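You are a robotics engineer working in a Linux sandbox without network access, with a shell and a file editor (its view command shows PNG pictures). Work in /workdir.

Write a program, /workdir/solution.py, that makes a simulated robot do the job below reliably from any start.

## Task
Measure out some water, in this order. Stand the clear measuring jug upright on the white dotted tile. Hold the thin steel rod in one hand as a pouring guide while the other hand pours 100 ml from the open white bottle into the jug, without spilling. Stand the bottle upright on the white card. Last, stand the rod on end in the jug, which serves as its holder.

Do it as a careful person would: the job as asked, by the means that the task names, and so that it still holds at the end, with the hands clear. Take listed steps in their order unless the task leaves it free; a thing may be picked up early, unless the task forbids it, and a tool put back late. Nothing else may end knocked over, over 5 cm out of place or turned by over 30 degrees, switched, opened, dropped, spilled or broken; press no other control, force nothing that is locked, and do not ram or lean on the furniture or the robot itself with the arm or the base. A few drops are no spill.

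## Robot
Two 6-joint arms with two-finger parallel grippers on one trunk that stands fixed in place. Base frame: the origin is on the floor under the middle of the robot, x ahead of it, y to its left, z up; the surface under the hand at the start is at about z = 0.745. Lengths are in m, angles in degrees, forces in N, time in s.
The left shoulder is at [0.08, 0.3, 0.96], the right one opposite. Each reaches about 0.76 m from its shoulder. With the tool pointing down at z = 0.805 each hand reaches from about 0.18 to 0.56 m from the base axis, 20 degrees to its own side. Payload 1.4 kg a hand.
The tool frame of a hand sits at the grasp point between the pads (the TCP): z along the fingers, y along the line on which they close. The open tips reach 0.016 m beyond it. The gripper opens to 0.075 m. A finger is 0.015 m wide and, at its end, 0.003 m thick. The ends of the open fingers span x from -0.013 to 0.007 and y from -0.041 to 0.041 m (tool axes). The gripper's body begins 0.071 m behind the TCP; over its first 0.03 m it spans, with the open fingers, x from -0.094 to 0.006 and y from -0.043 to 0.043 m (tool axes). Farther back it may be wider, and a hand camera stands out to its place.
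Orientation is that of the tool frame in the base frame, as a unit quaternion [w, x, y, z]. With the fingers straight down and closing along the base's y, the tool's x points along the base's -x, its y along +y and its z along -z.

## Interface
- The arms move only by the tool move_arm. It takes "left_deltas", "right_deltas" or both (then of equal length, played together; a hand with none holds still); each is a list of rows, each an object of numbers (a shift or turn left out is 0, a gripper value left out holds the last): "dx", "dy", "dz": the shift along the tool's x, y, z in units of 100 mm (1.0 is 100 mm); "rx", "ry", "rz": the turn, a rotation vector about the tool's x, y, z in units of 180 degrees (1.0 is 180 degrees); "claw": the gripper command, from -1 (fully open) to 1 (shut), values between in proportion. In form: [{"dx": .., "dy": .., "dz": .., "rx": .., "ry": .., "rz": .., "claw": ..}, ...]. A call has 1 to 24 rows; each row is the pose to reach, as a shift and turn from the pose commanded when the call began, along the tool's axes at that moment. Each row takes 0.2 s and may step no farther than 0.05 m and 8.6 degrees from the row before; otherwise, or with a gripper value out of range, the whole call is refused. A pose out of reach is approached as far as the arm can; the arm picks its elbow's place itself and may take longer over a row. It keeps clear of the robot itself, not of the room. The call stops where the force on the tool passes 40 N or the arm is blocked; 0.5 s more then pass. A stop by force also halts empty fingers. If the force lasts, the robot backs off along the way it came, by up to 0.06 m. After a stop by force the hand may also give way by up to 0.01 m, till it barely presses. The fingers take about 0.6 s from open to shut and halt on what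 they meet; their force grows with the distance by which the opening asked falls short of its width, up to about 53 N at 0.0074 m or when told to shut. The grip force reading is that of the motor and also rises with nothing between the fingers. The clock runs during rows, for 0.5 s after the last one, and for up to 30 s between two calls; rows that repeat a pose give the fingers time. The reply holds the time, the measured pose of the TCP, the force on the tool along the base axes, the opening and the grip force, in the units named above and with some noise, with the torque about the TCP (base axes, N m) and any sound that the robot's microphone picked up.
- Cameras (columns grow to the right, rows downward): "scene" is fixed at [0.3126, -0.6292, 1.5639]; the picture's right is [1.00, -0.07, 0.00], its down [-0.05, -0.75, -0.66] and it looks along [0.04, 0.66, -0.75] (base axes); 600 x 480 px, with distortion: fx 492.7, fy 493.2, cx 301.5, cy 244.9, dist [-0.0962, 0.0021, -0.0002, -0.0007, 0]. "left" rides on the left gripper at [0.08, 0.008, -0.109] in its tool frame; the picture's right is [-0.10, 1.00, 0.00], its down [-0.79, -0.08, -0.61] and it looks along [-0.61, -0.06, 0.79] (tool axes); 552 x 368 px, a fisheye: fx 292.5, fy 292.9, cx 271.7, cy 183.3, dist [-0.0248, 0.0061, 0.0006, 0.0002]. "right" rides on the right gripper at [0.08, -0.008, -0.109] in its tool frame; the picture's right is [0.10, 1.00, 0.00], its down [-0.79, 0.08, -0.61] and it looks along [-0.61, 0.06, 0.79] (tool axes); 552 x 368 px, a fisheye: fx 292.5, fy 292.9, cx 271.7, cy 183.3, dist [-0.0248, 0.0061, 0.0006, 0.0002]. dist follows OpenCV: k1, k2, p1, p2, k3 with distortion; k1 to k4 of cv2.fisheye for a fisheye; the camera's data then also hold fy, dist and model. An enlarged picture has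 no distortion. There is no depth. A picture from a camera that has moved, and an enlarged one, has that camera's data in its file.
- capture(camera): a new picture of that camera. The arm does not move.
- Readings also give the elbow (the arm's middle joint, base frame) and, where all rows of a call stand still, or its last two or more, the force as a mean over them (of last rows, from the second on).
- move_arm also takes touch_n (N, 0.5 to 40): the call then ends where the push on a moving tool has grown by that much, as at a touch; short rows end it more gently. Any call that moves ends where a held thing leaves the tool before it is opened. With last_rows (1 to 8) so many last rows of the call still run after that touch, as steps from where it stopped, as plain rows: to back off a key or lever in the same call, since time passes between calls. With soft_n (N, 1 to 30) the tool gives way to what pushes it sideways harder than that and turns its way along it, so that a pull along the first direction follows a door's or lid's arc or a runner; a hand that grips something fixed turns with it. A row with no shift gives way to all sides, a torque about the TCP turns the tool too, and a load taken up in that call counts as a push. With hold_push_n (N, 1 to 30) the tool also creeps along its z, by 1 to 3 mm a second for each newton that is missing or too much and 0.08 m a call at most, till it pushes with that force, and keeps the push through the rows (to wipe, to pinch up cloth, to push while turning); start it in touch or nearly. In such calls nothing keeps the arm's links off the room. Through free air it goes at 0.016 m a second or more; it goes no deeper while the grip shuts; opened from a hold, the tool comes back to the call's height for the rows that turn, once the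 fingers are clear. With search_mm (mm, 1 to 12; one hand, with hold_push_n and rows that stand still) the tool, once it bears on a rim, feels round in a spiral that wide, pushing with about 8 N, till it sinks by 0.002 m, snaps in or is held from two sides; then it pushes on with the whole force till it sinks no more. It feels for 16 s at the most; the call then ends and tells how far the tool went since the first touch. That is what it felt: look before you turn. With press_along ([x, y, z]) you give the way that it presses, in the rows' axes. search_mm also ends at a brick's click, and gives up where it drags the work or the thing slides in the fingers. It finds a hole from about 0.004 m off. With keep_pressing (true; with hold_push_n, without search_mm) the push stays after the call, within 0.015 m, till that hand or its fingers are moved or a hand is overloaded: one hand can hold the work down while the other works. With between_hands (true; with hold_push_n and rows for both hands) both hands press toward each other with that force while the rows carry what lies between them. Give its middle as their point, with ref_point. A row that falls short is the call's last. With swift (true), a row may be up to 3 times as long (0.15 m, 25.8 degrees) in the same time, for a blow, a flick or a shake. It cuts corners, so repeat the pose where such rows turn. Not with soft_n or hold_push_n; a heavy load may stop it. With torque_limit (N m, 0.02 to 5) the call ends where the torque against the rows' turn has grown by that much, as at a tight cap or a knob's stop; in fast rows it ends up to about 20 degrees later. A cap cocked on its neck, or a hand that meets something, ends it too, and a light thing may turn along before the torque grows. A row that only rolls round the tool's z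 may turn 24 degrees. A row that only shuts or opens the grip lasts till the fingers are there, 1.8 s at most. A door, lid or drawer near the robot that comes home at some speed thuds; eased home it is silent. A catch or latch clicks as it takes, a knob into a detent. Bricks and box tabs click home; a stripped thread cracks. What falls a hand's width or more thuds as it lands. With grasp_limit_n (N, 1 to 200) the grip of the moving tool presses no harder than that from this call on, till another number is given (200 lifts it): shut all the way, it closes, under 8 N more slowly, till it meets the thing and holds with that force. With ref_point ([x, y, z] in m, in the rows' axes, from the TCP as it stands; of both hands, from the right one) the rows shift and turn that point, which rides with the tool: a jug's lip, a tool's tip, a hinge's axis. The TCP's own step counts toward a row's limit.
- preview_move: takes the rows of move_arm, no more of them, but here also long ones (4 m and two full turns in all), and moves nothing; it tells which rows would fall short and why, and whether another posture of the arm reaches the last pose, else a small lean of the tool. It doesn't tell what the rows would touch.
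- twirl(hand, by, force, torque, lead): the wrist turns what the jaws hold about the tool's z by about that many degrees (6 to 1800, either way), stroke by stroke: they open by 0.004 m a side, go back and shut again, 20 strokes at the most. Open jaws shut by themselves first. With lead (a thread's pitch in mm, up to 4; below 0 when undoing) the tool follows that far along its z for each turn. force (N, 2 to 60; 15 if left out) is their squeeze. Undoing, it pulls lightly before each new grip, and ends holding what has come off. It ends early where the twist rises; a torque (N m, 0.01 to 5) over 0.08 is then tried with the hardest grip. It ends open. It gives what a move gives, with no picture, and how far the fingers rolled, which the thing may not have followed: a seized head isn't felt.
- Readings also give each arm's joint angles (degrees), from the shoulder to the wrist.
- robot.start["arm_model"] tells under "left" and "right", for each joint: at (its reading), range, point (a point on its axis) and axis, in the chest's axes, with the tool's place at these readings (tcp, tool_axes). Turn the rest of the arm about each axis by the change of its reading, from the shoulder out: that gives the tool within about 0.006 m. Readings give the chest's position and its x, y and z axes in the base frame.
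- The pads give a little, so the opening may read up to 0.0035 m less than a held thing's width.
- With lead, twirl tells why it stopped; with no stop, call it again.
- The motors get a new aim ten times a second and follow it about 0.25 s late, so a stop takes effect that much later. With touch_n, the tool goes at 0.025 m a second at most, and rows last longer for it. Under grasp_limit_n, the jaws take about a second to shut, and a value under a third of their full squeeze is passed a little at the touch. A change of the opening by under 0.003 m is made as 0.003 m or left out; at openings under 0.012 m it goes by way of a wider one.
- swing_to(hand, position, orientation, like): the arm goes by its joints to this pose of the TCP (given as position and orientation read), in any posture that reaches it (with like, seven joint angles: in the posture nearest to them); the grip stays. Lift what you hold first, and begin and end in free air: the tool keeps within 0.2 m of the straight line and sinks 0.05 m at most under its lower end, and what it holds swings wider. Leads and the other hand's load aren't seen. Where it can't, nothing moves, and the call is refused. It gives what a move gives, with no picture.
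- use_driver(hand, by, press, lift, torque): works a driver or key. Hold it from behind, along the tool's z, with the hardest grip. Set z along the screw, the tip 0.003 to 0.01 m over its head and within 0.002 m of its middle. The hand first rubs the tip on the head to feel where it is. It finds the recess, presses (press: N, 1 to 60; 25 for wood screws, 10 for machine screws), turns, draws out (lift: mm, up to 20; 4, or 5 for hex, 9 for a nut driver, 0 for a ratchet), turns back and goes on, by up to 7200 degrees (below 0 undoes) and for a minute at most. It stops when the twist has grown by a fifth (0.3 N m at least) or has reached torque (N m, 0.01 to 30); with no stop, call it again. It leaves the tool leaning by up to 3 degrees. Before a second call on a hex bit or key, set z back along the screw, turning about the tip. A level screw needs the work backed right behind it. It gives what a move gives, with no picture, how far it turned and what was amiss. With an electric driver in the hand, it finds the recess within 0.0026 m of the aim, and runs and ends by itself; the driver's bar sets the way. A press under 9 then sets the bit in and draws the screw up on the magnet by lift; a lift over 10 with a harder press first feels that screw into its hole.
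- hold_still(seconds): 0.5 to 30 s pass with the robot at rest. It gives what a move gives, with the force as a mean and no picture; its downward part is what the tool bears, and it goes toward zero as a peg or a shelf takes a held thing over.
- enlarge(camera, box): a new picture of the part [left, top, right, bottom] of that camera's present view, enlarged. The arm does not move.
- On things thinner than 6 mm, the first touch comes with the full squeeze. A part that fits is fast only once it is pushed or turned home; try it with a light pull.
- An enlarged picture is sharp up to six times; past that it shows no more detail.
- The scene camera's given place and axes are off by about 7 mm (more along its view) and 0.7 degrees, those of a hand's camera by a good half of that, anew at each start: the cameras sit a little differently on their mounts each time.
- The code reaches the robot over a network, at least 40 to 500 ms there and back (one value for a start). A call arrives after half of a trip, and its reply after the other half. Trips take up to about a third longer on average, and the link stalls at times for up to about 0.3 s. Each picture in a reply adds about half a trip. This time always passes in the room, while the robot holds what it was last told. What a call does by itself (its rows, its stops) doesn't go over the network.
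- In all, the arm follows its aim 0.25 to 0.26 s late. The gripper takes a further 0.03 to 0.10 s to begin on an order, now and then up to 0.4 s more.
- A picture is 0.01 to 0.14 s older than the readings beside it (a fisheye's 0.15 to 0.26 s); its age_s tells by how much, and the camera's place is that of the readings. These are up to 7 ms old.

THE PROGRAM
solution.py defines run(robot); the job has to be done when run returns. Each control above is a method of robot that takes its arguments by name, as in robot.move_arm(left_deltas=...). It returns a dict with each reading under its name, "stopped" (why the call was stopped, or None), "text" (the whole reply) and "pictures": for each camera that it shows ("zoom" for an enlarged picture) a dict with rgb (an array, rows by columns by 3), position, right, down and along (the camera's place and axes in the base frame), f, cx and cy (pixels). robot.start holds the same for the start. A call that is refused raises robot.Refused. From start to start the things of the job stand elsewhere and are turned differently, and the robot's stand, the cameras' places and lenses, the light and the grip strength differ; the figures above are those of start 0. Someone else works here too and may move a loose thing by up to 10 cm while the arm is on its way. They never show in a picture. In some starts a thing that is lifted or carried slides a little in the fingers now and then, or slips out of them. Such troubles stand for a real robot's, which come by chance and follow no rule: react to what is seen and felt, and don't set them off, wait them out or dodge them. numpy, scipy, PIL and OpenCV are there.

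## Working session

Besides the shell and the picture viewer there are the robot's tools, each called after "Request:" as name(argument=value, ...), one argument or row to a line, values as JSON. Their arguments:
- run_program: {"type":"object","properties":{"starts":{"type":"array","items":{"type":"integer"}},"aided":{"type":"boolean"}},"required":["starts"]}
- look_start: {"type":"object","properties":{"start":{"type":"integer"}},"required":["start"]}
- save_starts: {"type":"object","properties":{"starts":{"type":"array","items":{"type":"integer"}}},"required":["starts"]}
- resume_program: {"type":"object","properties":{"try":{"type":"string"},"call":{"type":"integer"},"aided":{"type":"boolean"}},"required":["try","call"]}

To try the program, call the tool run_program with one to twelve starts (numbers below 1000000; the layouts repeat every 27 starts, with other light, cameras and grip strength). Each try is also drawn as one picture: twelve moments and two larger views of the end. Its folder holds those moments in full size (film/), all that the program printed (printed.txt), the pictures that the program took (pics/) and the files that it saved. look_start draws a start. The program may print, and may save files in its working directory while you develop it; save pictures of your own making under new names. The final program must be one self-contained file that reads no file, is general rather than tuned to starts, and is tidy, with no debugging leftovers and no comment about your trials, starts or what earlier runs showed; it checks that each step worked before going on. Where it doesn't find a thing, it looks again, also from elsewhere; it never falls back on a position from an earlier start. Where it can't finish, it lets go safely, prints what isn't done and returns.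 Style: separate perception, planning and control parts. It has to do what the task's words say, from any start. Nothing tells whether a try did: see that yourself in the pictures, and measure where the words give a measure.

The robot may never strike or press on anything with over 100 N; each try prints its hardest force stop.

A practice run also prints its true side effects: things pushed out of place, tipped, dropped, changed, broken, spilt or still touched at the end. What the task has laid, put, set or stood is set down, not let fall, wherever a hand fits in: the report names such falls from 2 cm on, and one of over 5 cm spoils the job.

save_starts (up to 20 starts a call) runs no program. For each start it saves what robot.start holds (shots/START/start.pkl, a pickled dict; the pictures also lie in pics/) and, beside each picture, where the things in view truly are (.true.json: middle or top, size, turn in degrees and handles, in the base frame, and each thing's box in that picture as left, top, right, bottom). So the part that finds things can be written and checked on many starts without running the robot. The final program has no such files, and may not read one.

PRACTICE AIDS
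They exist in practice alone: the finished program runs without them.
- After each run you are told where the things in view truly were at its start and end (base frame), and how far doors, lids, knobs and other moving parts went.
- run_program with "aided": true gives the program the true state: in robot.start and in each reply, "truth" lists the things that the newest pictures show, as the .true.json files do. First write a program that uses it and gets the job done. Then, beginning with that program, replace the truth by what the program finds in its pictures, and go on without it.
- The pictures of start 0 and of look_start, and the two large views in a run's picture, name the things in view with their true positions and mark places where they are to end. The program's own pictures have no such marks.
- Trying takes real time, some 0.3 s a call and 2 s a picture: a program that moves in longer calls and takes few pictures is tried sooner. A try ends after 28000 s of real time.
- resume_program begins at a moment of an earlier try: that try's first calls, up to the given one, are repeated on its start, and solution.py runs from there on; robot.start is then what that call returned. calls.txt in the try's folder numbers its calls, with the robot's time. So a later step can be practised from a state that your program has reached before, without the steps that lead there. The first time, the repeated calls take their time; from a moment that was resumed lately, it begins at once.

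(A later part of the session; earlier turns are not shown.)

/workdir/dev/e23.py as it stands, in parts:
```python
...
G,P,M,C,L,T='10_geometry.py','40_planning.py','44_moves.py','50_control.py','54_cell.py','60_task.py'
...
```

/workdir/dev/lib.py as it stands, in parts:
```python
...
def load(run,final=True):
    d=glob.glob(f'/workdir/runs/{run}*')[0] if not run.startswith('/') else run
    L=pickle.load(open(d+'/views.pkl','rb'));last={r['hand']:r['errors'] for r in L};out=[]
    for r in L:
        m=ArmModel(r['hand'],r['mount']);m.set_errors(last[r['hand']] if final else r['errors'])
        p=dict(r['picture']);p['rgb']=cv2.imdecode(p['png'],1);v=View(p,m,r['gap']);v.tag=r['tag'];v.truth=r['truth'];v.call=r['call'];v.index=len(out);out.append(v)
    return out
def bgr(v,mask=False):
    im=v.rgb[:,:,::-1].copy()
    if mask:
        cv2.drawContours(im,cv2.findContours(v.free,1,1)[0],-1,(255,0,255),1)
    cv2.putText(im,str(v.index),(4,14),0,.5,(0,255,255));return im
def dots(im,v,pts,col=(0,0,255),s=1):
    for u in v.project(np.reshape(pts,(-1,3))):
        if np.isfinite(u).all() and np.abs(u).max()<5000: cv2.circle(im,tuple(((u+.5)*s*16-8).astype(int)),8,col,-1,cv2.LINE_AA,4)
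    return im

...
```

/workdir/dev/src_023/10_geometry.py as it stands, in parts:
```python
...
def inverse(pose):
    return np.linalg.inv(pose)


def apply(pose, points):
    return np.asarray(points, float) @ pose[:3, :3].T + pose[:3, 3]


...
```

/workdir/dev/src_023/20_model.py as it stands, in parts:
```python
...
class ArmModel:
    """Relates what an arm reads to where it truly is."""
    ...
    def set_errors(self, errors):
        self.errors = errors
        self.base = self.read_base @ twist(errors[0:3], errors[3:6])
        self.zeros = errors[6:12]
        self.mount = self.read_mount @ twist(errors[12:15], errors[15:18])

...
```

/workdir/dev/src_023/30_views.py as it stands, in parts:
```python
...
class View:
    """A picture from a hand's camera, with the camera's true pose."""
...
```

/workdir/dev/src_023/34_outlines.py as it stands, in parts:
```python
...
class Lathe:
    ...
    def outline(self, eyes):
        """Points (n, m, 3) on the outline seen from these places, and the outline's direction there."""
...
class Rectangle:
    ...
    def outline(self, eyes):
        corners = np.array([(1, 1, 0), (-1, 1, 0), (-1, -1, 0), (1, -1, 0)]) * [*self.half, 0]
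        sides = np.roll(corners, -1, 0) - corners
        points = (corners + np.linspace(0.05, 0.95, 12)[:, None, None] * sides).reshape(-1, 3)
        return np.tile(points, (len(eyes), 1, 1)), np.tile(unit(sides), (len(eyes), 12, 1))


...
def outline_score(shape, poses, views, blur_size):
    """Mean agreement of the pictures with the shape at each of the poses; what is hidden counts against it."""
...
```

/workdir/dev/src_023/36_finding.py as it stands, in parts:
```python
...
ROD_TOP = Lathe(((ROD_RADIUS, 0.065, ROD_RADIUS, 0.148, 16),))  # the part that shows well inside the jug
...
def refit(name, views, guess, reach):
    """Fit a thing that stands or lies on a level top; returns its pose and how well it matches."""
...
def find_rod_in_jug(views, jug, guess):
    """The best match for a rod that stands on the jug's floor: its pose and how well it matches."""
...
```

View /workdir/runs/024_start30/film/05_239s.png

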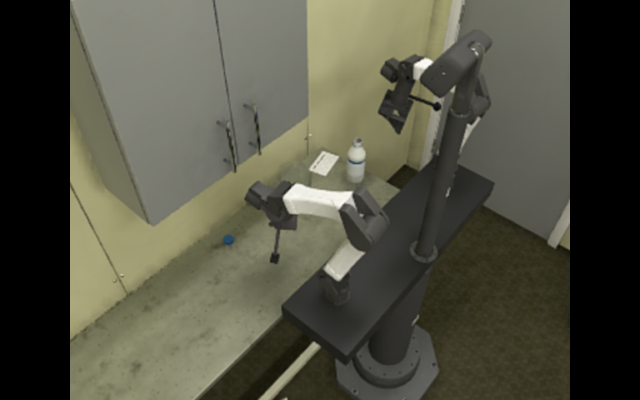

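```bash
cd /workdir && cat src/36_finding.py src/34_outlines.py
```

```text
# ======================================================================================
# Perception: finding the things on the bench
# ======================================================================================

SHAPES = {
    "jug": Lathe(((JUG_FOOT, 0, JUG_RIM - 0.0005, JUG_HEIGHT, 8),),
                 ((JUG_RIM - 0.0005, JUG_HEIGHT + 0.0005, 44, True), (0.0475, 0.0045, 14, True), (0.05, 0.001, 9, False))),
    "bottle": Lathe(((BOTTLE_RADIUS, 0.01, BOTTLE_RADIUS, 0.124, 10), (0.032, 0.131, 0.018, 0.158, 4)),
                    (*((BOTTLE_RADIUS, height, 8, False) for height in (0.004, 0.038, 0.103, 0.113)),
                     (0.0177, 0.1705, 5, False), (0.0137, BOTTLE_HEIGHT, 10, True))),
    "rod": Lathe(((ROD_FOOT, 0.001, ROD_FOOT, 0.022, 6), (ROD_FOOT, 0.022, ROD_RADIUS, 0.03, 8),
                  (ROD_RADIUS, 0.03, ROD_RADIUS, 0.148, 12)), ((ROD_FOOT, 0, 10, True), (0.005, ROD_LENGTH, 6, True))),
    "card": Rectangle(CARD_HALF),
}
ROD_TOP = Lathe(((ROD_RADIUS, 0.065, ROD_RADIUS, 0.148, 16),))  # the part that shows well inside the jug
JUG_HANDLE = ((Lathe(((0.0058, 0.03, 0.0072, 0.12, 14),)), shift([0.0945, 0, 0]), 0.75),
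              (Lathe(((0.008, 0.063, 0.008, 0.085, 5),)), shift([0, 0, 0.133]) @ turn(Y, math.pi / 2), 0.25))
JUG_SCALE = rad(-83)
GOOD_MATCH = {"jug": 0.17, "bottle": 0.3, "rod": 0.28, "card": 0.4}
ROD_IN_JUG_MATCH = 0.28


class Map:
    """A grid of points on the bench, and what the pictures show there."""

    def __init__(self, low, high, step):
        x, y = np.meshgrid(np.arange(low[0], high[0], step), np.arange(low[1], high[1], step), indexing="ij")
        self.points, self.step = np.stack([x, y, BENCH + 0 * x], -1), step

    def layers(self, views, height=0.0):
        """For each view: the logarithm of its colours on the grid, levelled, and where they can be used."""
        for view in views:
            pixels = view.project(self.points + height * UP)
            colour, usable = np.log(sample(view.rgb.astype(np.float32), pixels) + 12), view.usable(pixels)
            if usable.any():
                yield colour - np.median(colour[usable], 0), usable

    def colours(self, views, height=0.0):
        """The median over the views, which leaves out what stands above the bench."""
        stack = np.sort([np.where(usable[..., None], colour, np.inf) for colour, usable in self.layers(views, height)], 0)
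        middle = np.maximum(np.isfinite(stack).sum(0) - 1, 0) // 2
        return np.nan_to_num(np.take_along_axis(stack, middle[None], 0)[0], posinf=0.0)

    def bar(self, yaw, half_length, half_width):
        """Filter that takes the mean over a turned rectangle."""
        points = np.abs(sheet(turn(Z, -yaw), 0.11, self.step)[..., :2])
        return np.clip(([half_length, half_width] - points) / self.step + 0.5, 0, 1).prod(-1).T

    def mean(self, image, weights):
        return cv2.filter2D(image.astype(np.float32), -1, weights / weights.sum(), borderType=cv2.BORDER_CONSTANT)

    def apart_from(self, scene, names):
        radii = {"tile": 0.065, "card": 0.05, "bottle": 0.05, "jug": 0.05, "cap": 0.03}
        clear = np.ones(self.points.shape[:2], bool)
        for name in set(names) & set(scene.poses):
            clear &= norm(self.points[..., :2] - scene.place(name)[:2]) > radii[name]
        return clear

    def peaks(self, score, count, apart=0.04):
        """Grid indices of the best places, some way from each other."""
        score = score.copy()
        for _ in range(count):
            index = np.unravel_index(score.argmax(), score.shape)
            yield index
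            score[norm(self.points - self.points[index]) < apart] = -np.inf


def bench_map(scene, step):
    return Map((scene.bench_edge, -0.42), (scene.bench_edge + BENCH_DEPTH + 0.02, 0.55), step)


def find_bench_edge(views):
    """Where the dark floor gives way to the bench, or None."""
    area = Map((0.12, -0.15), (0.5, 0.35), 0.004)
    profile = np.median(np.exp(area.colours(views).mean(2)), 1)
    rise = ndimage.gaussian_filter1d(profile, 2, order=1) / profile[-15:].mean()
    return area.points[rise.argmax(), 0, 0] if rise.max() > 0.03 else None


def white_patches(views, scene, count):
    """Places where the tile may be."""
    area = bench_map(scene, 0.005)
    light = area.colours(views, TILE_TOP - BENCH).mean(2)
    return [area.points[index] for index in area.peaks(blur(light, 4) - blur(light, 12), count, 0.09)]


def find_cap(views, scene):
    area = bench_map(scene, 0.004)
    colour = area.colours(views, 0.01)
    blue = blur(colour[..., 2] - colour[..., 0], 2) * area.apart_from(scene, ["bottle"])
    return shift(area.points[next(area.peaks(blue, 1))]) if blue.max() > 0.5 else None


def card_guesses(name, area, views, scene):
    yaws = rad(np.arange(0, 180, 10))
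    light = area.colours(views).mean(2)
    scores = []
    for yaw in yaws:
        inner, outer = area.bar(yaw, *CARD_HALF), area.bar(yaw, *(CARD_HALF + 0.012))
        scores.append(area.mean(light, inner) - area.mean(light, outer - inner))
    scores = np.array(scores) * area.apart_from(scene, ["tile"])
    return [raised(shift(area.points[i, j]), CARD_TOP - BENCH) @ turn(Z, yaws[scores[:, i, j].argmax()])
            for i, j in area.peaks(scores.max(0), 2)]


def rod_guesses(name, area, views, scene):
    yaws = rad(np.arange(0, 180, 5))
    edges, weight = 0.0, 1.0
    for colour, usable in area.layers(views, 0.005):
        light = blur(colour.mean(2), 0.7)
        dx, dy = np.gradient(light)
        usable = cv2.erode(usable.astype(np.uint8), np.ones((5, 5)))
        edges = edges + usable * (dx + 1j * dy) ** 2 / (dx * dx + dy * dy + 0.03 ** 2)
        weight = weight + usable
    on_bench = np.abs(area.points[..., 0] - scene.bench_edge - BENCH_DEPTH / 2) < BENCH_DEPTH / 2 - 0.012
    edges = edges / weight * on_bench * area.apart_from(scene, ["tile", "bottle"])
    if "card" in scene.poses:
        edges *= (np.abs(apply(inverse(scene["card"]), area.points)[..., :2]) > CARD_HALF + 0.008).any(-1)
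    scores = []
    for yaw in yaws:
        along = -(edges * np.exp(-2j * yaw)).real
        inner, outer = area.bar(yaw, ROD_LENGTH / 2, 0.007), area.bar(yaw, ROD_LENGTH / 2 + 0.03, 0.007)
        scores.append(area.mean(along, inner) - 0.8 * area.mean(along, outer - inner))
    scores = np.array(scores)
    return [lying_rod(area.points[i, j], yaws[scores[:, i, j].argmax()]) for i, j in area.peaks(scores.max(0), 3)]


def standing_guesses(name, area, views, scene):
    clear = area.apart_from(scene, ["bottle", "card"] if name == "jug" else ["tile"])
    places, scores = scene.ground(area.points), np.zeros(clear.shape)
    scores[clear] = outline_score(SHAPES[name], shift(places[clear]), views, 0.0025)
    return [shift(places[index]) for index in area.peaks(scores, 3 if name == "jug" else 2)]


def scale_marks(views, pose, yaws):
    """How much red print shows on the jug's wall towards each of the yaws."""
    angles, heights = np.meshgrid(yaws, np.arange(0.012, 0.128, 0.001))
    points = apply(pose, jug_radius(heights)[..., None] * heading(angles) + heights[..., None] * UP)
    total, count = 0.0, 0.5
    for view in views:
        colour = np.log(view.rgb.astype(np.float32) + 12)
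        red = blur(colour[..., 0] - colour[..., 1], 0.8)
        marks = np.clip(red - blur(red, 0.008 * view.focal[0] / norm(pose[:3, 3] - view.eye)) - 0.05, 0, 0.1)
        pixels = view.project(points)
        facing = (unit(view.eye - points) * (heading(angles) @ pose[:3, :3].T)).sum(-1)
        weight = view.usable(pixels) * np.clip(4 * facing, 0, 1)
        total, count = total + weight * sample(marks, pixels), count + weight
    return ndimage.gaussian_filter1d((total / count).mean(0), len(yaws) / 24, mode="wrap")


def jug_turn(views, pose, before=None):
    """The jug's pose turned about its axis to match its handle and scale; in doubt, as it was before."""
    yaws = rad(np.arange(0, 360, 1.5))
    turned = pose @ turn(Z, yaws)
    scores = sum(share * outline_score(part, turned @ offset, views, 0.001) for part, offset, share in JUG_HANDLE)
    scores = scores + np.minimum(40 * scale_marks(views, pose, yaws + JUG_SCALE), 0.2)
    if before is not None:
        scores += 0.1 * np.exp(-(wrap(yaws + yaw_of(pose) - yaw_of(before)) / rad(15)) ** 2)
    return turned[scores.argmax()]


def refit(name, views, guess, reach):
    """Fit a thing that stands or lies on a level top; returns its pose and how well it matches."""
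    if name != "rod":
        return fit(SHAPES[name], views, guess, [0, 0, 12 * reach * (name == "card"), reach, reach, 0])
    middle, yaw = middle_of(name, guess), math.atan2(guess[1, 2], guess[0, 2])
    frame = shift(middle) @ turn(Z, yaw)
    return max((fit(SHAPES[name], views, lying_rod(middle, way), [0, 0, 8 * reach, 1.5 * reach, reach / 2, 0], frame)
                for way in (yaw, yaw + math.pi)), key=lambda found: found[1])


def find(name, views, scene):
    """The best match for a thing, round where it was last seen or else anywhere: its pose and how well it matches."""
    area, guesses = bench_map(scene, {"rod": 0.002, "card": 0.004}.get(name, 0.006)), []
    if name in scene.poses:
        near, reach = middle_of(name, scene[name]), 0.13 if name in ("jug", "bottle") else 0.22
        area = Map(np.maximum(near - reach, area.points[0, 0]), np.minimum(near + reach, area.points[-1, -1]), area.step)
        guesses.append(scene[name])
    wide = [view for view in views if view.fisheye is not None]
    guesses += {"rod": rod_guesses, "card": card_guesses}.get(name, standing_guesses)(name, area, wide, scene)
    return max((refit(name, views[::1 + len(views) // 12], guess, 0.01) for guess in guesses), key=lambda found: found[1])


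def still_there(name, views, scene):
    """Whether the views bear out the place where a thing was last seen."""
    match = refit(name, views, scene[name], 0.003)[1]
    rival, rival_match = find(name, views, scene)
    return match > 0.7 * GOOD_MATCH[name] and not (rival_match > match + 0.04 and 0.01 < apart(name, rival, scene[name]) < 0.12)


# How far a held thing may have turned and shifted about the pads; y is the line on which they close, z the thing's axis.
PLAY_IN_HAND = {"jug": [0.04, 0.08, 0.2, 0.004, 0.003, 0.008], "bottle": [0.02, 0.1, 0, 0.005, 0.002, 0.008],
                "rod": [0.03, 0.3, 0, 0.003, 0.002, 0.008]}


def find_in_hand(name, views, tool, guess):
    """Pose of a held thing in the tool frame, and how well it matches."""
    pose = tool @ guess
    frame = shift(apply(tool, PAD_DEPTH * UP))
    frame[:3, 2], frame[:3, 0] = pose[:3, 2], unit(np.cross(tool[:3, 1], pose[:3, 2]))
    frame[:3, 1] = np.cross(frame[:3, 2], frame[:3, 0])
    fits = [fit(SHAPES[name], views, pose @ shift(slide * UP), PLAY_IN_HAND[name], frame, 0.015)
            for slide in (0, 0, -0.008, -0.016, -0.026, 0.008)]
    found, match = max(fits, key=lambda entry: entry[1] - 2 * apart(name, entry[0], pose))
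    return inverse(tool) @ found, match


def find_rod_in_jug(views, jug, guess):
    """The best match for a rod that stands on the jug's floor: its pose and how well it matches."""
    lean, bearing, out, veer = grid(rad(np.arange(0, 38, 4)), rad(np.arange(0, 360, 10)), np.arange(0, 0.04, 0.006),
                                    rad(np.arange(0, 360, 20)))
    rods = leaning_rod(jug[:3, 3] + out[:, None] * heading(bearing + veer), bearing, lean)
    reach = norm((rods[:, :3, 3] + ROD_LENGTH * rods[:, :3, 2] - jug[:3, 3])[:, :2])
    rods = rods[(lean == 0) | (np.abs(reach - JUG_RIM + 0.009) < 0.005)]
    guesses = list(rods[np.argsort(-outline_score(ROD_TOP, rods, views, 0.002))[:3]])
    if guess is not None and tilt_of(guess) < rad(45):
        guesses.append(guess)
    return max((fit(ROD_TOP, views, rod, [0.08, 0.08, 0, 0.008, 0.008, 0]) for rod in guesses), key=lambda found: found[1])


# ======================================================================================
# Perception: matching the outlines of round things
# ======================================================================================

def edge_field(view, spread):
    """Direction of the edges as a doubled angle, faint edges counting almost as much as strong ones."""
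    if spread not in view.fields:
        light = blur(np.log(grey(view) + 12), 1.0 if view.fisheye is not None else 1.5)
        dx, dy = cv2.Scharr(light, cv2.CV_32F, 1, 0), cv2.Scharr(light, cv2.CV_32F, 0, 1)
        power = dx * dx + dy * dy
        noise = 10 * np.percentile(power[view.free > 0], 35) + 1e-6
        view.fields[spread] = blur(np.dstack([dx * dx - dy * dy, 2 * dx * dy]) / (power + noise)[..., None], spread)
    return view.fields[spread]


@dataclass
class Lathe:
    """A thing that is round about its z axis."""
    sides: tuple  # straight stretches of its outline: radius, height, radius, height, number of points
    rims: tuple = ()  # circles: radius, height, number of points, whether the far half shows too

    def outline(self, eyes):
        """Points (n, m, 3) on the outline seen from these places, and the outline's direction there."""
        distance, azimuth = norm(eyes[:, :2])[:, None], np.arctan2(eyes[:, 1], eyes[:, 0])[:, None]
        points, tangents = [], []
        for r0, z0, r1, z1, count in self.sides:
            slope, share = (r1 - r0) / (z1 - z0), (np.arange(count) + 0.5)[:, None] / count
            half = np.arccos(np.clip((r0 + slope * (eyes[:, 2:] - z0)) / distance, -1, 1))
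            for out in (heading(azimuth - half), heading(azimuth + half)):
                points.append((r0 + share * (r1 - r0)) * out + (z0 + share * (z1 - z0)) * UP)
                tangents.append(np.broadcast_to(slope * out + UP, points[-1].shape))
        for radius, height, count, whole in self.rims:
            angles = azimuth + ((np.arange(count) + 0.5) / count - 0.5) * (2 * math.pi if whole else rad(140))
            points.append(radius * heading(angles) + height * UP)
            tangents.append(heading(angles + math.pi / 2))
        return np.concatenate(points, 1), np.concatenate(tangents, 1)


@dataclass
class Rectangle:
    half: np.ndarray

    def outline(self, eyes):
        corners = np.array([(1, 1, 0), (-1, 1, 0), (-1, -1, 0), (1, -1, 0)]) * [*self.half, 0]
        sides = np.roll(corners, -1, 0) - corners
        points = (corners + np.linspace(0.05, 0.95, 12)[:, None, None] * sides).reshape(-1, 3)
        return np.tile(points, (len(eyes), 1, 1)), np.tile(unit(sides), (len(eyes), 12, 1))


def edge_match(view, points, tangents, blur_size):
    """For each row of points: the summed agreement with the picture's edges, and how many points show."""
    pixels = view.project(points)
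    along = np.nan_to_num(unit(view.project(points + 0.001 * tangents) - pixels))
    spread = blur_size * view.focal[0] / norm(points.reshape(-1, 3).mean(0) - view.eye)
    edges = sample(edge_field(view, max(0.5, 2 ** (round(2 * math.log2(spread)) / 2))), pixels)
    match = edges[..., 0] * (along[..., 1] ** 2 - along[..., 0] ** 2) - edges[..., 1] * 2 * along[..., 0] * along[..., 1]
    shows = view.usable(pixels)
    return (match * shows).sum(-1), shows.sum(-1)


def outline_score(shape, poses, views, blur_size):
    """Mean agreement of the pictures with the shape at each of the poses; what is hidden counts against it."""
    total, shown = 0.0, 0
    for view in views:
        turns, places = poses[:, :3, :3], poses[:, :3, 3]
        points, tangents = shape.outline(((view.eye - places)[:, None] @ turns)[:, 0])
        back = np.swapaxes(turns, 1, 2)
        match, count = edge_match(view, points @ back + places[:, None], tangents @ back, blur_size)
        total, shown = total + match, shown + count
    return total / (shown + 0.25 * points.shape[1] * math.sqrt(len(views)))


def fit(shape, views, guess, reach, frame=None, caution=0.004):
    """The pose near the guess at which the shape matches the pictures best, and how well it does.

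    reach tells how far it may turn about, and shift along, the axes of the frame; going that far costs the caution.
    """
    frame = shift(guess[:3, 3]) if frame is None else frame
    reach = np.array(reach, float)
    count = 40 + 12 * np.count_nonzero(reach) ** 2

    def poses(values):
        return frame @ twist(values[:, :3] * reach[:3], values[:, 3:] * reach[3:]) @ inverse(frame) @ guess

    middle, spread = np.zeros(6), 0.3 * np.eye(6)
    for blur_size in np.geomspace(max(0.001, reach[3:].max() / 4), 0.0005, 11):
        trials = RANDOM.multivariate_normal(middle, spread, count)
        scores = outline_score(shape, poses(trials), views, blur_size) - caution * (trials ** 2).sum(1)
        best = trials[np.argsort(-scores)[:count // 8]]
        middle, spread = best.mean(0), 0.25 * spread + 0.9 * np.cov(best.T)
    pose = poses(middle[None])
    return pose[0], outline_score(shape, pose, views, 0.0007)[0]
```

```bash
cd /workdir && cat src/25_things.py src/30_views.py; cat dev/lib.py dev/sets.py | head -90
```

```text
# ======================================================================================
# The things. Each has its frame at the middle of its foot, with z upward when it stands.
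# ======================================================================================

BENCH, BENCH_DEPTH, NEAREST_BENCH = 0.745, 0.42, 0.18
TILE_TOP, TILE_HALF = BENCH + 0.016, 0.0495
CARD_TOP = BENCH + 0.002
CARD_HALF = np.array([0.0635, 0.038])
CAP_RADIUS = 0.018

# The jug's x axis points to its handle.
JUG_HEIGHT, JUG_FLOOR, JUG_FOOT, JUG_RIM = 0.145, 0.003, 0.0495, 0.06
JUG_TAPER = math.atan2(JUG_RIM - JUG_FOOT, JUG_HEIGHT)
JUG_OUTLINE = np.array([(0, 0), (JUG_FOOT, 0), (JUG_RIM, JUG_HEIGHT)])
JUG_FITTINGS = np.array([(-0.06, 0, 0.136, 0.012), (0.068, 0, 0.133, 0.011), (0.082, 0, 0.133, 0.011)]
                        + [(0.094, 0, z, 0.012) for z in np.linspace(0.038, 0.128, 7)])

BOTTLE_HEIGHT, BOTTLE_RADIUS, BOTTLE_LIP = 0.188, 0.034, 0.014
BOTTLE_BALLS = np.array([(0, 0, z, 0.035) for z in np.linspace(0.035, 0.124, 5)]
                        + [(0, 0, 0.15, 0.022), (0, 0, 0.172, 0.018)]
                        + [(0.024 * math.cos(a), 0.024 * math.sin(a), 0.011, 0.011) for a in np.arange(8) * math.pi / 4])

# The rod's foot is its thick end.
ROD_LENGTH, ROD_FOOT, ROD_RADIUS = 0.15, 0.009, 0.0055
ROD_PINCH, PAD_DEPTH = 0.13, 0.0095  # where along it the rod is pinched, and how far beyond the TCP
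ROD_BALLS = np.array([(0, 0, z, 0.01 if z < 0.03 else 0.0065) for z in np.linspace(0.007, 0.145, 18)])


def jug_radius(height):
    return JUG_FOOT + height * math.tan(JUG_TAPER)


JUG_BALLS = np.vstack([JUG_FITTINGS, [(*point, 0.012) for z in (0.012, 0.05, 0.09, 0.133)
                                      for point in ring([0, 0, z], jug_radius(z) - 0.01, 14)]])
HEIGHTS = {"jug": JUG_HEIGHT, "bottle": BOTTLE_HEIGHT, "rod": ROD_LENGTH}
BALLS = {"jug": JUG_BALLS, "bottle": BOTTLE_BALLS, "rod": ROD_BALLS}


def lying_rod(middle, yaw):
    """Pose of the rod on the bench, with its thin end towards the yaw."""
    pose = turn(Z, yaw) @ shift([0, 0, BENCH + 0.0074]) @ turn(Y, rad(91.6)) @ shift([0, 0, -ROD_LENGTH / 2])
    pose[..., :2, 3] += np.asarray(middle)[..., :2]
    return pose


def leaning_rod(place, bearing, lean):
    """Pose of the rod on the floor of a jug whose foot is level with this place, leaning towards the bearing."""
    return shift(place + JUG_FLOOR * UP) @ turn(Z, bearing) @ shift([ROD_FOOT, 0, 0]) @ turn(Y, lean) @ shift([-ROD_FOOT, 0, 0])


def middle_of(name, pose):
    return apply(pose, HEIGHTS.get(name, 0) / 2 * UP)


def apart(name, pose, other):
    return norm(middle_of(name, pose) - middle_of(name, other))


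def placed(pose, balls):
    return np.c_[apply(pose, balls[:, :3]), balls[:, 3]]


@dataclass
class Scene:
    """Where things were last seen."""
    bench_edge: float = NEAREST_BENCH
    poses: dict = field(default_factory=dict)

    def __getitem__(self, name):
        return self.poses[name]

    def place(self, name):
        return self.poses[name][:3, 3]

    def dots(self):
        return self.poses["tile"] @ shift(-TILE_MIDDLE)

    def ground(self, points):
        """The points of the bench or the tile that lie under these."""
        over_tile = np.abs(apply(inverse(self["tile"]), points)[..., :2]).max(-1, keepdims=True) < TILE_HALF
        return np.concatenate([points[..., :2], np.where(over_tile, TILE_TOP, BENCH)], -1)

    def landing(self, name, pose):
        """Where a thing comes to rest if it falls straight down from this pose."""
        if name == "rod":
            return lying_rod(middle_of(name, pose), math.atan2(pose[1, 2], pose[0, 2]))
        return shift(self.ground(pose[:3, 3])) @ turn(Z, yaw_of(pose))


# ======================================================================================
# Perception: pictures
# ======================================================================================

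def gripper_outlines(gap):
    """Convex pieces of the gripper that its own camera sees, in the tool frame."""
    pieces = [[(x, y, z) for x in (-0.094, 0.006) for y in (-0.047, 0.047) for z in (-0.1, -0.069)]]
    for side in (-1, 1):
        shape = [(0.006, 0, 0.016), (-0.008, 0, 0.016), (0.006, 0.005, 0.016), (0.006, 0.011, -0.012),
                 (0.006, 0.027, -0.048), (0.006, 0.028, -0.07), (0.006, -0.001, -0.07), (-0.05, -0.001, -0.04)]
        pieces.append([(x, side * (gap / 2 + y), z) for x, y, z in shape])
    return [np.array(piece) for piece in pieces]


class View:
    """A picture from a hand's camera, with the camera's true pose."""

    def __init__(self, picture, model, gap):
        self.rgb = picture["rgb"]
        self.size = np.array(self.rgb.shape[1::-1])
        self.focal = np.array([picture["f"], picture.get("fy", picture["f"])])
        self.centre = np.array([picture["cx"], picture["cy"]])
        self.fisheye = np.array(picture["dist"], float) if picture.get("model") == "fisheye" else None
        self.model, self.gap, self.fields = model, gap, {}
        self.read_tool = camera_pose(picture) @ inverse(model.read_mount)
        self.locate()

    def locate(self):
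        self.tool = self.model.tool(self.model.true_joints(self.read_tool))
        self.pose = self.tool @ self.model.mount
        self.eye = self.pose[:3, 3]
        self.free = np.ones(self.rgb.shape[:2], np.uint8)
        for piece in gripper_outlines(self.gap):
            self.hide(apply(self.tool, piece), 0.002)

    def hide(self, points, margin=0.0):
        """Mark the convex outline of these points as not to be used."""
        pixels = self.project(points)
        if np.isfinite(pixels).all():
            outline = cv2.convexHull(np.clip(pixels, -5000, 5000).astype(np.int32))
            width = round(2 * margin * self.focal[0] / norm(points.mean(0) - self.eye))
            cv2.fillConvexPoly(self.free, outline, 0)
            cv2.polylines(self.free, [outline], True, 0, max(1, min(width, 100)))

    def project(self, points):
        local = (np.asarray(points, float) - self.eye) @ self.pose[:3, :3]
        if self.fisheye is None:
            scale = 1 / np.where(local[..., 2] > 0.005, local[..., 2], np.nan)
        else:
            off_axis = norm(local[..., :2]) + 1e-12
            angle = np.arctan2(off_axis, local[..., 2])
            scale = angle * np.polyval([*self.fisheye[::-1], 1], np.minimum(angle, 1.6) ** 2) / off_axis
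        return self.centre + self.focal * local[..., :2] * scale[..., None]

    def normalised(self, pixels):
        flat = (np.asarray(pixels, float).reshape(-1, 2) - self.centre) / self.focal
        if self.fisheye is None:
            return flat
        return cv2.fisheye.undistortPoints(flat[:, None], np.eye(3), self.fisheye)[:, 0]

    def rays(self, pixels):
        flat = self.normalised(pixels)
        return unit(np.c_[flat, np.ones(len(flat))] @ self.pose[:3, :3].T)

    def on_level(self, pixels, height):
        rays = self.rays(pixels)
        return self.eye + rays * ((height - self.eye[2]) / rays[:, 2:])

    def usable(self, pixels):
        inside = ((pixels >= 1) & (pixels <= self.size - 2)).all(-1)
        if self.fisheye is not None:
            inside &= norm(pixels - self.centre) < 1.02 * self.focal[0]
        index = np.where(inside[..., None], pixels + 0.5, 0).astype(int)
        return inside & (self.free[index[..., 1], index[..., 0]] > 0)

    def box_round(self, points):
        """Square part of this picture that holds the points, as far as they are in it."""
        pixels = np.clip(self.project(points), 0, self.size)
        low, high = np.nanmin(pixels, 0), np.nanmax(pixels, 0)
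        side = int(np.clip((high - low).max(), self.size[0] / 6, self.size[1]))
        corner = np.clip((low + high - side) / 2, 0, self.size - side).astype(int)
        return [int(v) for v in (*corner, *(corner + side))]


def camera_pose(picture):
    pose = shift(picture["position"])
    pose[:3, :3] = Rotation.from_matrix(np.array([picture["right"], picture["down"], picture["along"]]).T).as_matrix()
    return pose


def sample(image, pixels):
    """Bilinear look-up in an image at an array of pixel positions."""
    flat = np.nan_to_num(pixels, nan=-1.0).astype(np.float32).reshape(-1, 2)
    count = len(flat)
    flat = np.pad(flat, ((0, -count % 1024), (0, 0))).reshape(-1, 1024, 2)
    values = cv2.remap(image, flat, None, cv2.INTER_LINEAR, borderMode=cv2.BORDER_REPLICATE)
    return values.reshape((-1,) + image.shape[2:])[:count].reshape(pixels.shape[:-1] + image.shape[2:])


def blur(image, sigma):
    return cv2.GaussianBlur(image, (0, 0), sigma)


def grey(view):
    return view.rgb.astype(np.float32).mean(2)


import glob,pickle,sys,os
for _f in sorted(glob.glob('/workdir/src/[0-6]*.py')): exec(compile(open(_f).read(),_f,'exec'))
from common import tile as montage
np.set_printoptions(precision=4,suppress=True,linewidth=170)
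def load(run,final=True):
    d=glob.glob(f'/workdir/runs/{run}*')[0] if not run.startswith('/') else run
    L=pickle.load(open(d+'/views.pkl','rb'));last={r['hand']:r['errors'] for r in L};out=[]
    for r in L:
        m=ArmModel(r['hand'],r['mount']);m.set_errors(last[r['hand']] if final else r['errors'])
        p=dict(r['picture']);p['rgb']=cv2.imdecode(p['png'],1);v=View(p,m,r['gap']);v.tag=r['tag'];v.truth=r['truth'];v.call=r['call'];v.index=len(out);out.append(v)
    return out
def bgr(v,mask=False):
    im=v.rgb[:,:,::-1].copy()
    if mask:
        cv2.drawContours(im,cv2.findContours(v.free,1,1)[0],-1,(255,0,255),1)
    cv2.putText(im,str(v.index),(4,14),0,.5,(0,255,255));return im
def dots(im,v,pts,col=(0,0,255),s=1):
    for u in v.project(np.reshape(pts,(-1,3))):
        if np.isfinite(u).all() and np.abs(u).max()<5000: cv2.circle(im,tuple(((u+.5)*s*16-8).astype(int)),8,col,-1,cv2.LINE_AA,4)
    return im

def true_pose(T,name):
    n=dict(jug='measuring jug',tile='calibration tile',bottle='water bottle',card='index card',rod='extension bar',cap='bottle cap')[name];t=T[n]
    z=dict(tile=TILE_TOP,card=CARD_TOP,rod=BENCH+.008,cap=BENCH).get(name,t['foot_top_z'][0])
    P=shift([*t['centre'][:2],z])@turn(Z,rad(t['yaw']))
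    return P@shift([-.0143,0,0]) if name=='jug' else P
def loadcal(run):
    """views recalibrated with the present code, gauge shifted onto the truth"""
    d=glob.glob(f'/workdir/runs/{run}*')[0] if not run.startswith('/') else run
    V=load(d,False);M={}
    for v in V: v.model=M.setdefault(v.model.name,v.model)
    T={}
    for v in V[::-1]: T.update(v.truth or {})
    f=d+'/recal.pkl'
    if not os.path.exists(f):
        for m in M.values(): m.set_errors(np.zeros(18))
        S=[];c=true_pose(T,'tile')[:3,3]
        for v in V:
            if v.tag=='cal' and v.fisheye is None:
                v.locate();P=find_dots(v,c)
                if P is not None: S.append((v,P))
        P,mis=calibrate(list(M.values()),S)
        if mis.max()>2.5:
            S.pop(mis.argmax());P,mis=calibrate(list(M.values()),S)
        off=min([apply(P,s*TILE_MIDDLE)-c for s in (1,-1)],key=lambda o:-1) if math.cos(yaw_of(P)-yaw_of(true_pose(T,'tile')))>0 else apply(P,-TILE_MIDDLE)-c
        print('gauge',off.round(4),mis.max().round(1))
        for m in M.values(): m.errors[3:6]-=off
        pickle.dump({h:m.errors for h,m in M.items()},open(f,'wb'))
    for h,e in pickle.load(open(f,'rb')).items(): M[h].set_errors(e)
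    for v in V: v.locate()
    return V,T
def heat(a,lo=None,hi=None):
    lo=np.nanmin(a) if lo is None else lo;hi=np.nanmax(a) if hi is None else hi
    return cv2.applyColorMap(np.clip(np.nan_to_num((a-lo)/(hi-lo))*255,0,255).astype(np.uint8),cv2.COLORMAP_INFERNO)
def true_pose(T,name):
    n=dict(jug='measuring jug',tile='calibration tile',bottle='water bottle',card='index card',rod='extension bar',cap='bottle cap')[name];t=T[n]
    if name=='rod': return lying_rod(t['centre'],rad(t['yaw']))
    z=dict(tile=TILE_TOP,card=CARD_TOP,cap=BENCH).get(name,t['foot_top_z'][0])
    P=shift([*t['centre'][:2],z])@turn(Z,rad(t['yaw']))
    return P@shift([-.0143,0,0]) if name=='jug' else P
def err(a,b):
    s,w=difference(a,b);return f'{(w*1e3).round(1)} {np.degrees(norm(s)):.1f}deg'
from lib import *
import re
def sets(name,counts,runs='01[2-9]*'):
    for d in sorted(glob.glob('/workdir/runs/'+runs)):
        if not os.path.exists(d+'/views.pkl'): continue
        txt=open(d+'/printed.txt').read();m=re.search(r'tile \[\s*(\S+)\s+(\S+)',txt)
        F=[(int(a),int(b)) for a,b in re.findall(r'v(\d+)\] find %s (\d+) '%name,txt) if int(b) in counts]
        if not m or not F: continue
        off=np.array([float(m[1]),float(m[2]),0]);L=pickle.load(open(d+'/views.pkl','rb'))
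        for n,c in F:
            W=[]
            for i in range(n-c+1,n+1):
                r=L[i];mo=ArmModel(r['hand'],r['mount']);mo.set_errors(r['errors']);p=dict(r['picture']);p['rgb']=cv2.imdecode(p['png'],1);v=View(p,mo,r['gap']);v.index=i;W.append(v)
            if not r.get('scene') or not r['truth'] or 'tile' not in r['scene']: continue
            T=r['truth'];P=shift(off)@true_pose(T,name)
            yield d.split('/')[-1],n,W,Scene(r['edge'],dict(r['scene'])),P,T
def surveys(runs='01[2-9]*'):
    for d in sorted(glob.glob('/workdir/runs/'+runs)):
        if not os.path.exists(d+'/views.pkl'): continue
        txt=open(d+'/printed.txt').read();m=re.search(r'tile \[\s*(\S+)\s+(\S+)',txt)
        L=pickle.load(open(d+'/views.pkl','rb'));k=next((i for i,r in enumerate(L) if r['errors'].any()),None)
        if not m or k is None or not L[k].get('scene') or not L[k]['truth']: continue
        off=np.array([float(m[1]),float(m[2]),0]);E={r['hand']:r['errors'] for r in L if r['errors'].any()};W=[]
        if len(E)<2: continue
        for r in L[:k]:
            if r['picture'].get('model')!='fisheye': continue
            mo=ArmModel(r['hand'],r['mount']);mo.set_errors(E[r['hand']]);p=dict(r['picture']);p['rgb']=cv2.imdecode(p['png'],1);W.append(View(p,mo,r['gap']))
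        T=L[k-1]['truth'];yield d.split('/')[-1],W,Scene(L[k]['edge'],{'tile':L[k]['scene']['tile']}),{n:shift(off)@true_pose(T,n) for n in ('jug','bottle','card','rod')}
```

```bash
cd /workdir/dev && cat > q40.py <<'E'
from lib import *
import re
# rod-in-jug match on views with and without the rod
for d in sorted(glob.glob('/workdir/runs/023_*')+glob.glob('/workdir/runs/020_*')):
    txt=open(d+'/printed.txt').read();L=pickle.load(open(d+'/views.pkl','rb'))
    def mk(i):
        r=L[i];mo=ArmModel(r['hand'],r['mount']);mo.set_errors(r['errors']);p=dict(r['picture']);p['rgb']=cv2.imdecode(p['png'],1);return View(p,mo,r['gap'])
    pos=re.findall(r'v(\d+)\] rod in jug (\S+)',txt)
    if not pos: continue
    n=max(int(a) for a in re.findall(r'v(\d+)\] find jug 6',txt) if int(a)<int(pos[0][0]))
    W=[mk(i) for i in range(n-5,n+1)];jug=refit('jug',W,L[n]['scene']['jug'],.005)[0]
    print(d[-11:],'with',[p[1] for p in pos],'without',round(find_rod_in_jug(W,jug,None)[1],2),flush=True)
E
timeout 550 python3 q40.py; cd ..; cat src/10_geometry.py src/20_model.py src/32_tile.py > /tmp/rest.py; pip list 2>/dev/null | grep -i -E "flake|lint|vulture|black|ruff"
```

```text
020_start29 with ['0.50'] without 0.31
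020_start34 with ['0.42'] without 0.26
020_start36 with ['0.52'] without 0.21
020_start39 with ['0.42'] without 0.28
020_start41 with ['0.42'] without 0.3
020_start45 with ['0.38'] without 0.27
020_start48 with ['0.27', '0.34'] without 0.31
023_start44 with ['0.29'] without 0.2
023_start59 with ['0.39'] without 0.29
023_start64 with ['0.53'] without 0.27
023_start67 with ['0.35'] without 0.23
023_start70 with ['0.48'] without 0.2
023_start73 with ['0.47'] without 0.22
023_start74 with ['0.35'] without 0.22
023_start76 with ['0.39'] without 0.22
```

```bash
cd /workdir/dev && cat > q40.py <<'E'
from lib import *
import re
for d in sorted(glob.glob('/workdir/runs/023_*')+glob.glob('/workdir/runs/020_*')):
    txt=open(d+'/printed.txt').read();L=pickle.load(open(d+'/views.pkl','rb'))
    def mk(i):
        r=L[i];mo=ArmModel(r['hand'],r['mount']);mo.set_errors(r['errors']);p=dict(r['picture']);p['rgb']=cv2.imdecode(p['png'],1);return View(p,mo,r['gap'])
    pos=re.findall(r'v(\d+)\] rod in jug (\S+)',txt)
    if not pos: continue
    N=[int(a) for a in re.findall(r'v(\d+)\] find jug 6',txt) if int(a)<int(pos[0][0])]
    W=[mk(i) for n in N[-2:] for i in range(n-5,n-1)];jug=refit('jug',W,L[N[-1]]['scene']['jug'],.005)[0]
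    m=int(pos[0][0]);V=[mk(i) for i in range(m-7,m+1)];jug2=refit('jug',V,L[m]['scene']['jug'],.005)[0];rod,s=find_rod_in_jug(V,jug2,L[m]['scene'].get('rod'))
    print(d[-11:],'with',round(s,2),[round(float(outline_score(ROD_TOP,rod[None],[v],.0007)[0]),2) for v in V],'without',round(find_rod_in_jug(W,jug,None)[1],2),set(v.model.name for v in W),flush=True)
E
timeout 550 python3 q40.py
```

```text
020_start29 with 0.5 [0.33, 0.45, 0.53, 0.63, 0.38, 0.36, 0.37, 0.43] without 0.25 {'left', 'right'}
020_start34 with 0.42 [0.26, 0.33, 0.31, 0.38, 0.49, 0.46, 0.36, 0.33] without 0.3 {'left', 'right'}
020_start36 with 0.52 [0.49, 0.51, 0.26, 0.25, 0.63, 0.47, 0.49, 0.54] without 0.33 {'right'}
020_start39 with 0.42 [0.28, 0.24, 0.18, 0.32, 0.37, 0.38, 0.54, 0.6] without 0.22 {'left', 'right'}
020_start41 with 0.42 [0.2, 0.24, 0.25, 0.47, 0.52, 0.53, 0.38, 0.4] without 0.31 {'left', 'right'}
020_start45 with 0.38 [0.14, 0.23, 0.32, 0.54, 0.46, 0.46, 0.25, 0.28] without 0.25 {'left', 'right'}
020_start48 with 0.28 [0.06, 0.17, 0.26, 0.41, 0.33, 0.3, 0.17, 0.21] without 0.29 {'left', 'right'}
023_start44 with 0.29 [0.28, 0.2, 0.24, 0.38, 0.37, 0.42, 0.05, 0.08] without 0.26 {'left', 'right'}
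023_start59 with 0.39 [0.48, 0.52, 0.15, 0.15, 0.39, 0.35, 0.33, 0.32] without 0.23 {'right'}
023_start64 with 0.53 [0.53, 0.65, 0.35, 0.41, 0.29, 0.38, 0.49, 0.56] without 0.19 {'left', 'right'}
023_start67 with 0.35 [0.14, 0.33, 0.17, 0.41, 0.43, 0.35, 0.25, 0.39] without 0.27 {'left', 'right'}
023_start70 with 0.48 [0.32, 0.32, 0.5, 0.38, 0.47, 0.45, 0.4, 0.53] without 0.28 {'right'}
023_start73 with 0.47 [0.26, 0.2, 0.56, 0.57, 0.47, 0.5, 0.36, 0.34] without 0.21 {'left', 'right'}
023_start74 with 0.36 [0.25, 0.27, 0.36, 0.51, 0.28, 0.26, 0.22, 0.36] without 0.22 {'left', 'right'}
023_start76 with 0.39 [0.03, 0.1, 0.53, 0.51, 0.44, 0.44, 0.35, 0.3] without 0.16 {'left', 'right'}
```

```bash
cd /workdir/dev && cat > q41.py <<'E'
from lib import *
import re
ims=[]
for run in ('020_start36','020_start48','023_start44'):
    d='/workdir/runs/'+run
    txt=open(d+'/printed.txt').read();L=pickle.load(open(d+'/views.pkl','rb'))
    def mk(i):
        r=L[i];mo=ArmModel(r['hand'],r['mount']);mo.set_errors(r['errors']);p=dict(r['picture']);p['rgb']=cv2.imdecode(p['png'],1);v=View(p,mo,r['gap']);v.index=i;return v
    pos=re.findall(r'v(\d+)\] rod in jug (\S+)',txt)
    N=[int(a) for a in re.findall(r'v(\d+)\] find jug 6',txt) if int(a)<int(pos[0][0])]
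    m=int(pos[0][0])
    W=[mk(i) for n in N[-2:] for i in range(n-5,n-1)] if run=='020_start36' else [mk(i) for i in range(m-7,m+1)]
    jug=refit('jug',W,L[m]['scene']['jug'],.005)[0];rod,s=find_rod_in_jug(W,jug,None);print(s)
    for v in W[1::2]:
        im=bgr(v);pts=ROD_TOP.outline(apply(inverse(rod),v.eye)[None])[0][0];dots(im,v,apply(rod,pts[::3]));ims.append(cv2.resize(im,(380,380)))
cv2.imwrite('a.png',np.vstack([np.hstack(ims[i:i+4]) for i in (0,4,8)]))
E
python3 q41.py
```

```text
0.32628805513175907
0.2708692378939428
0.29231151110725145
```

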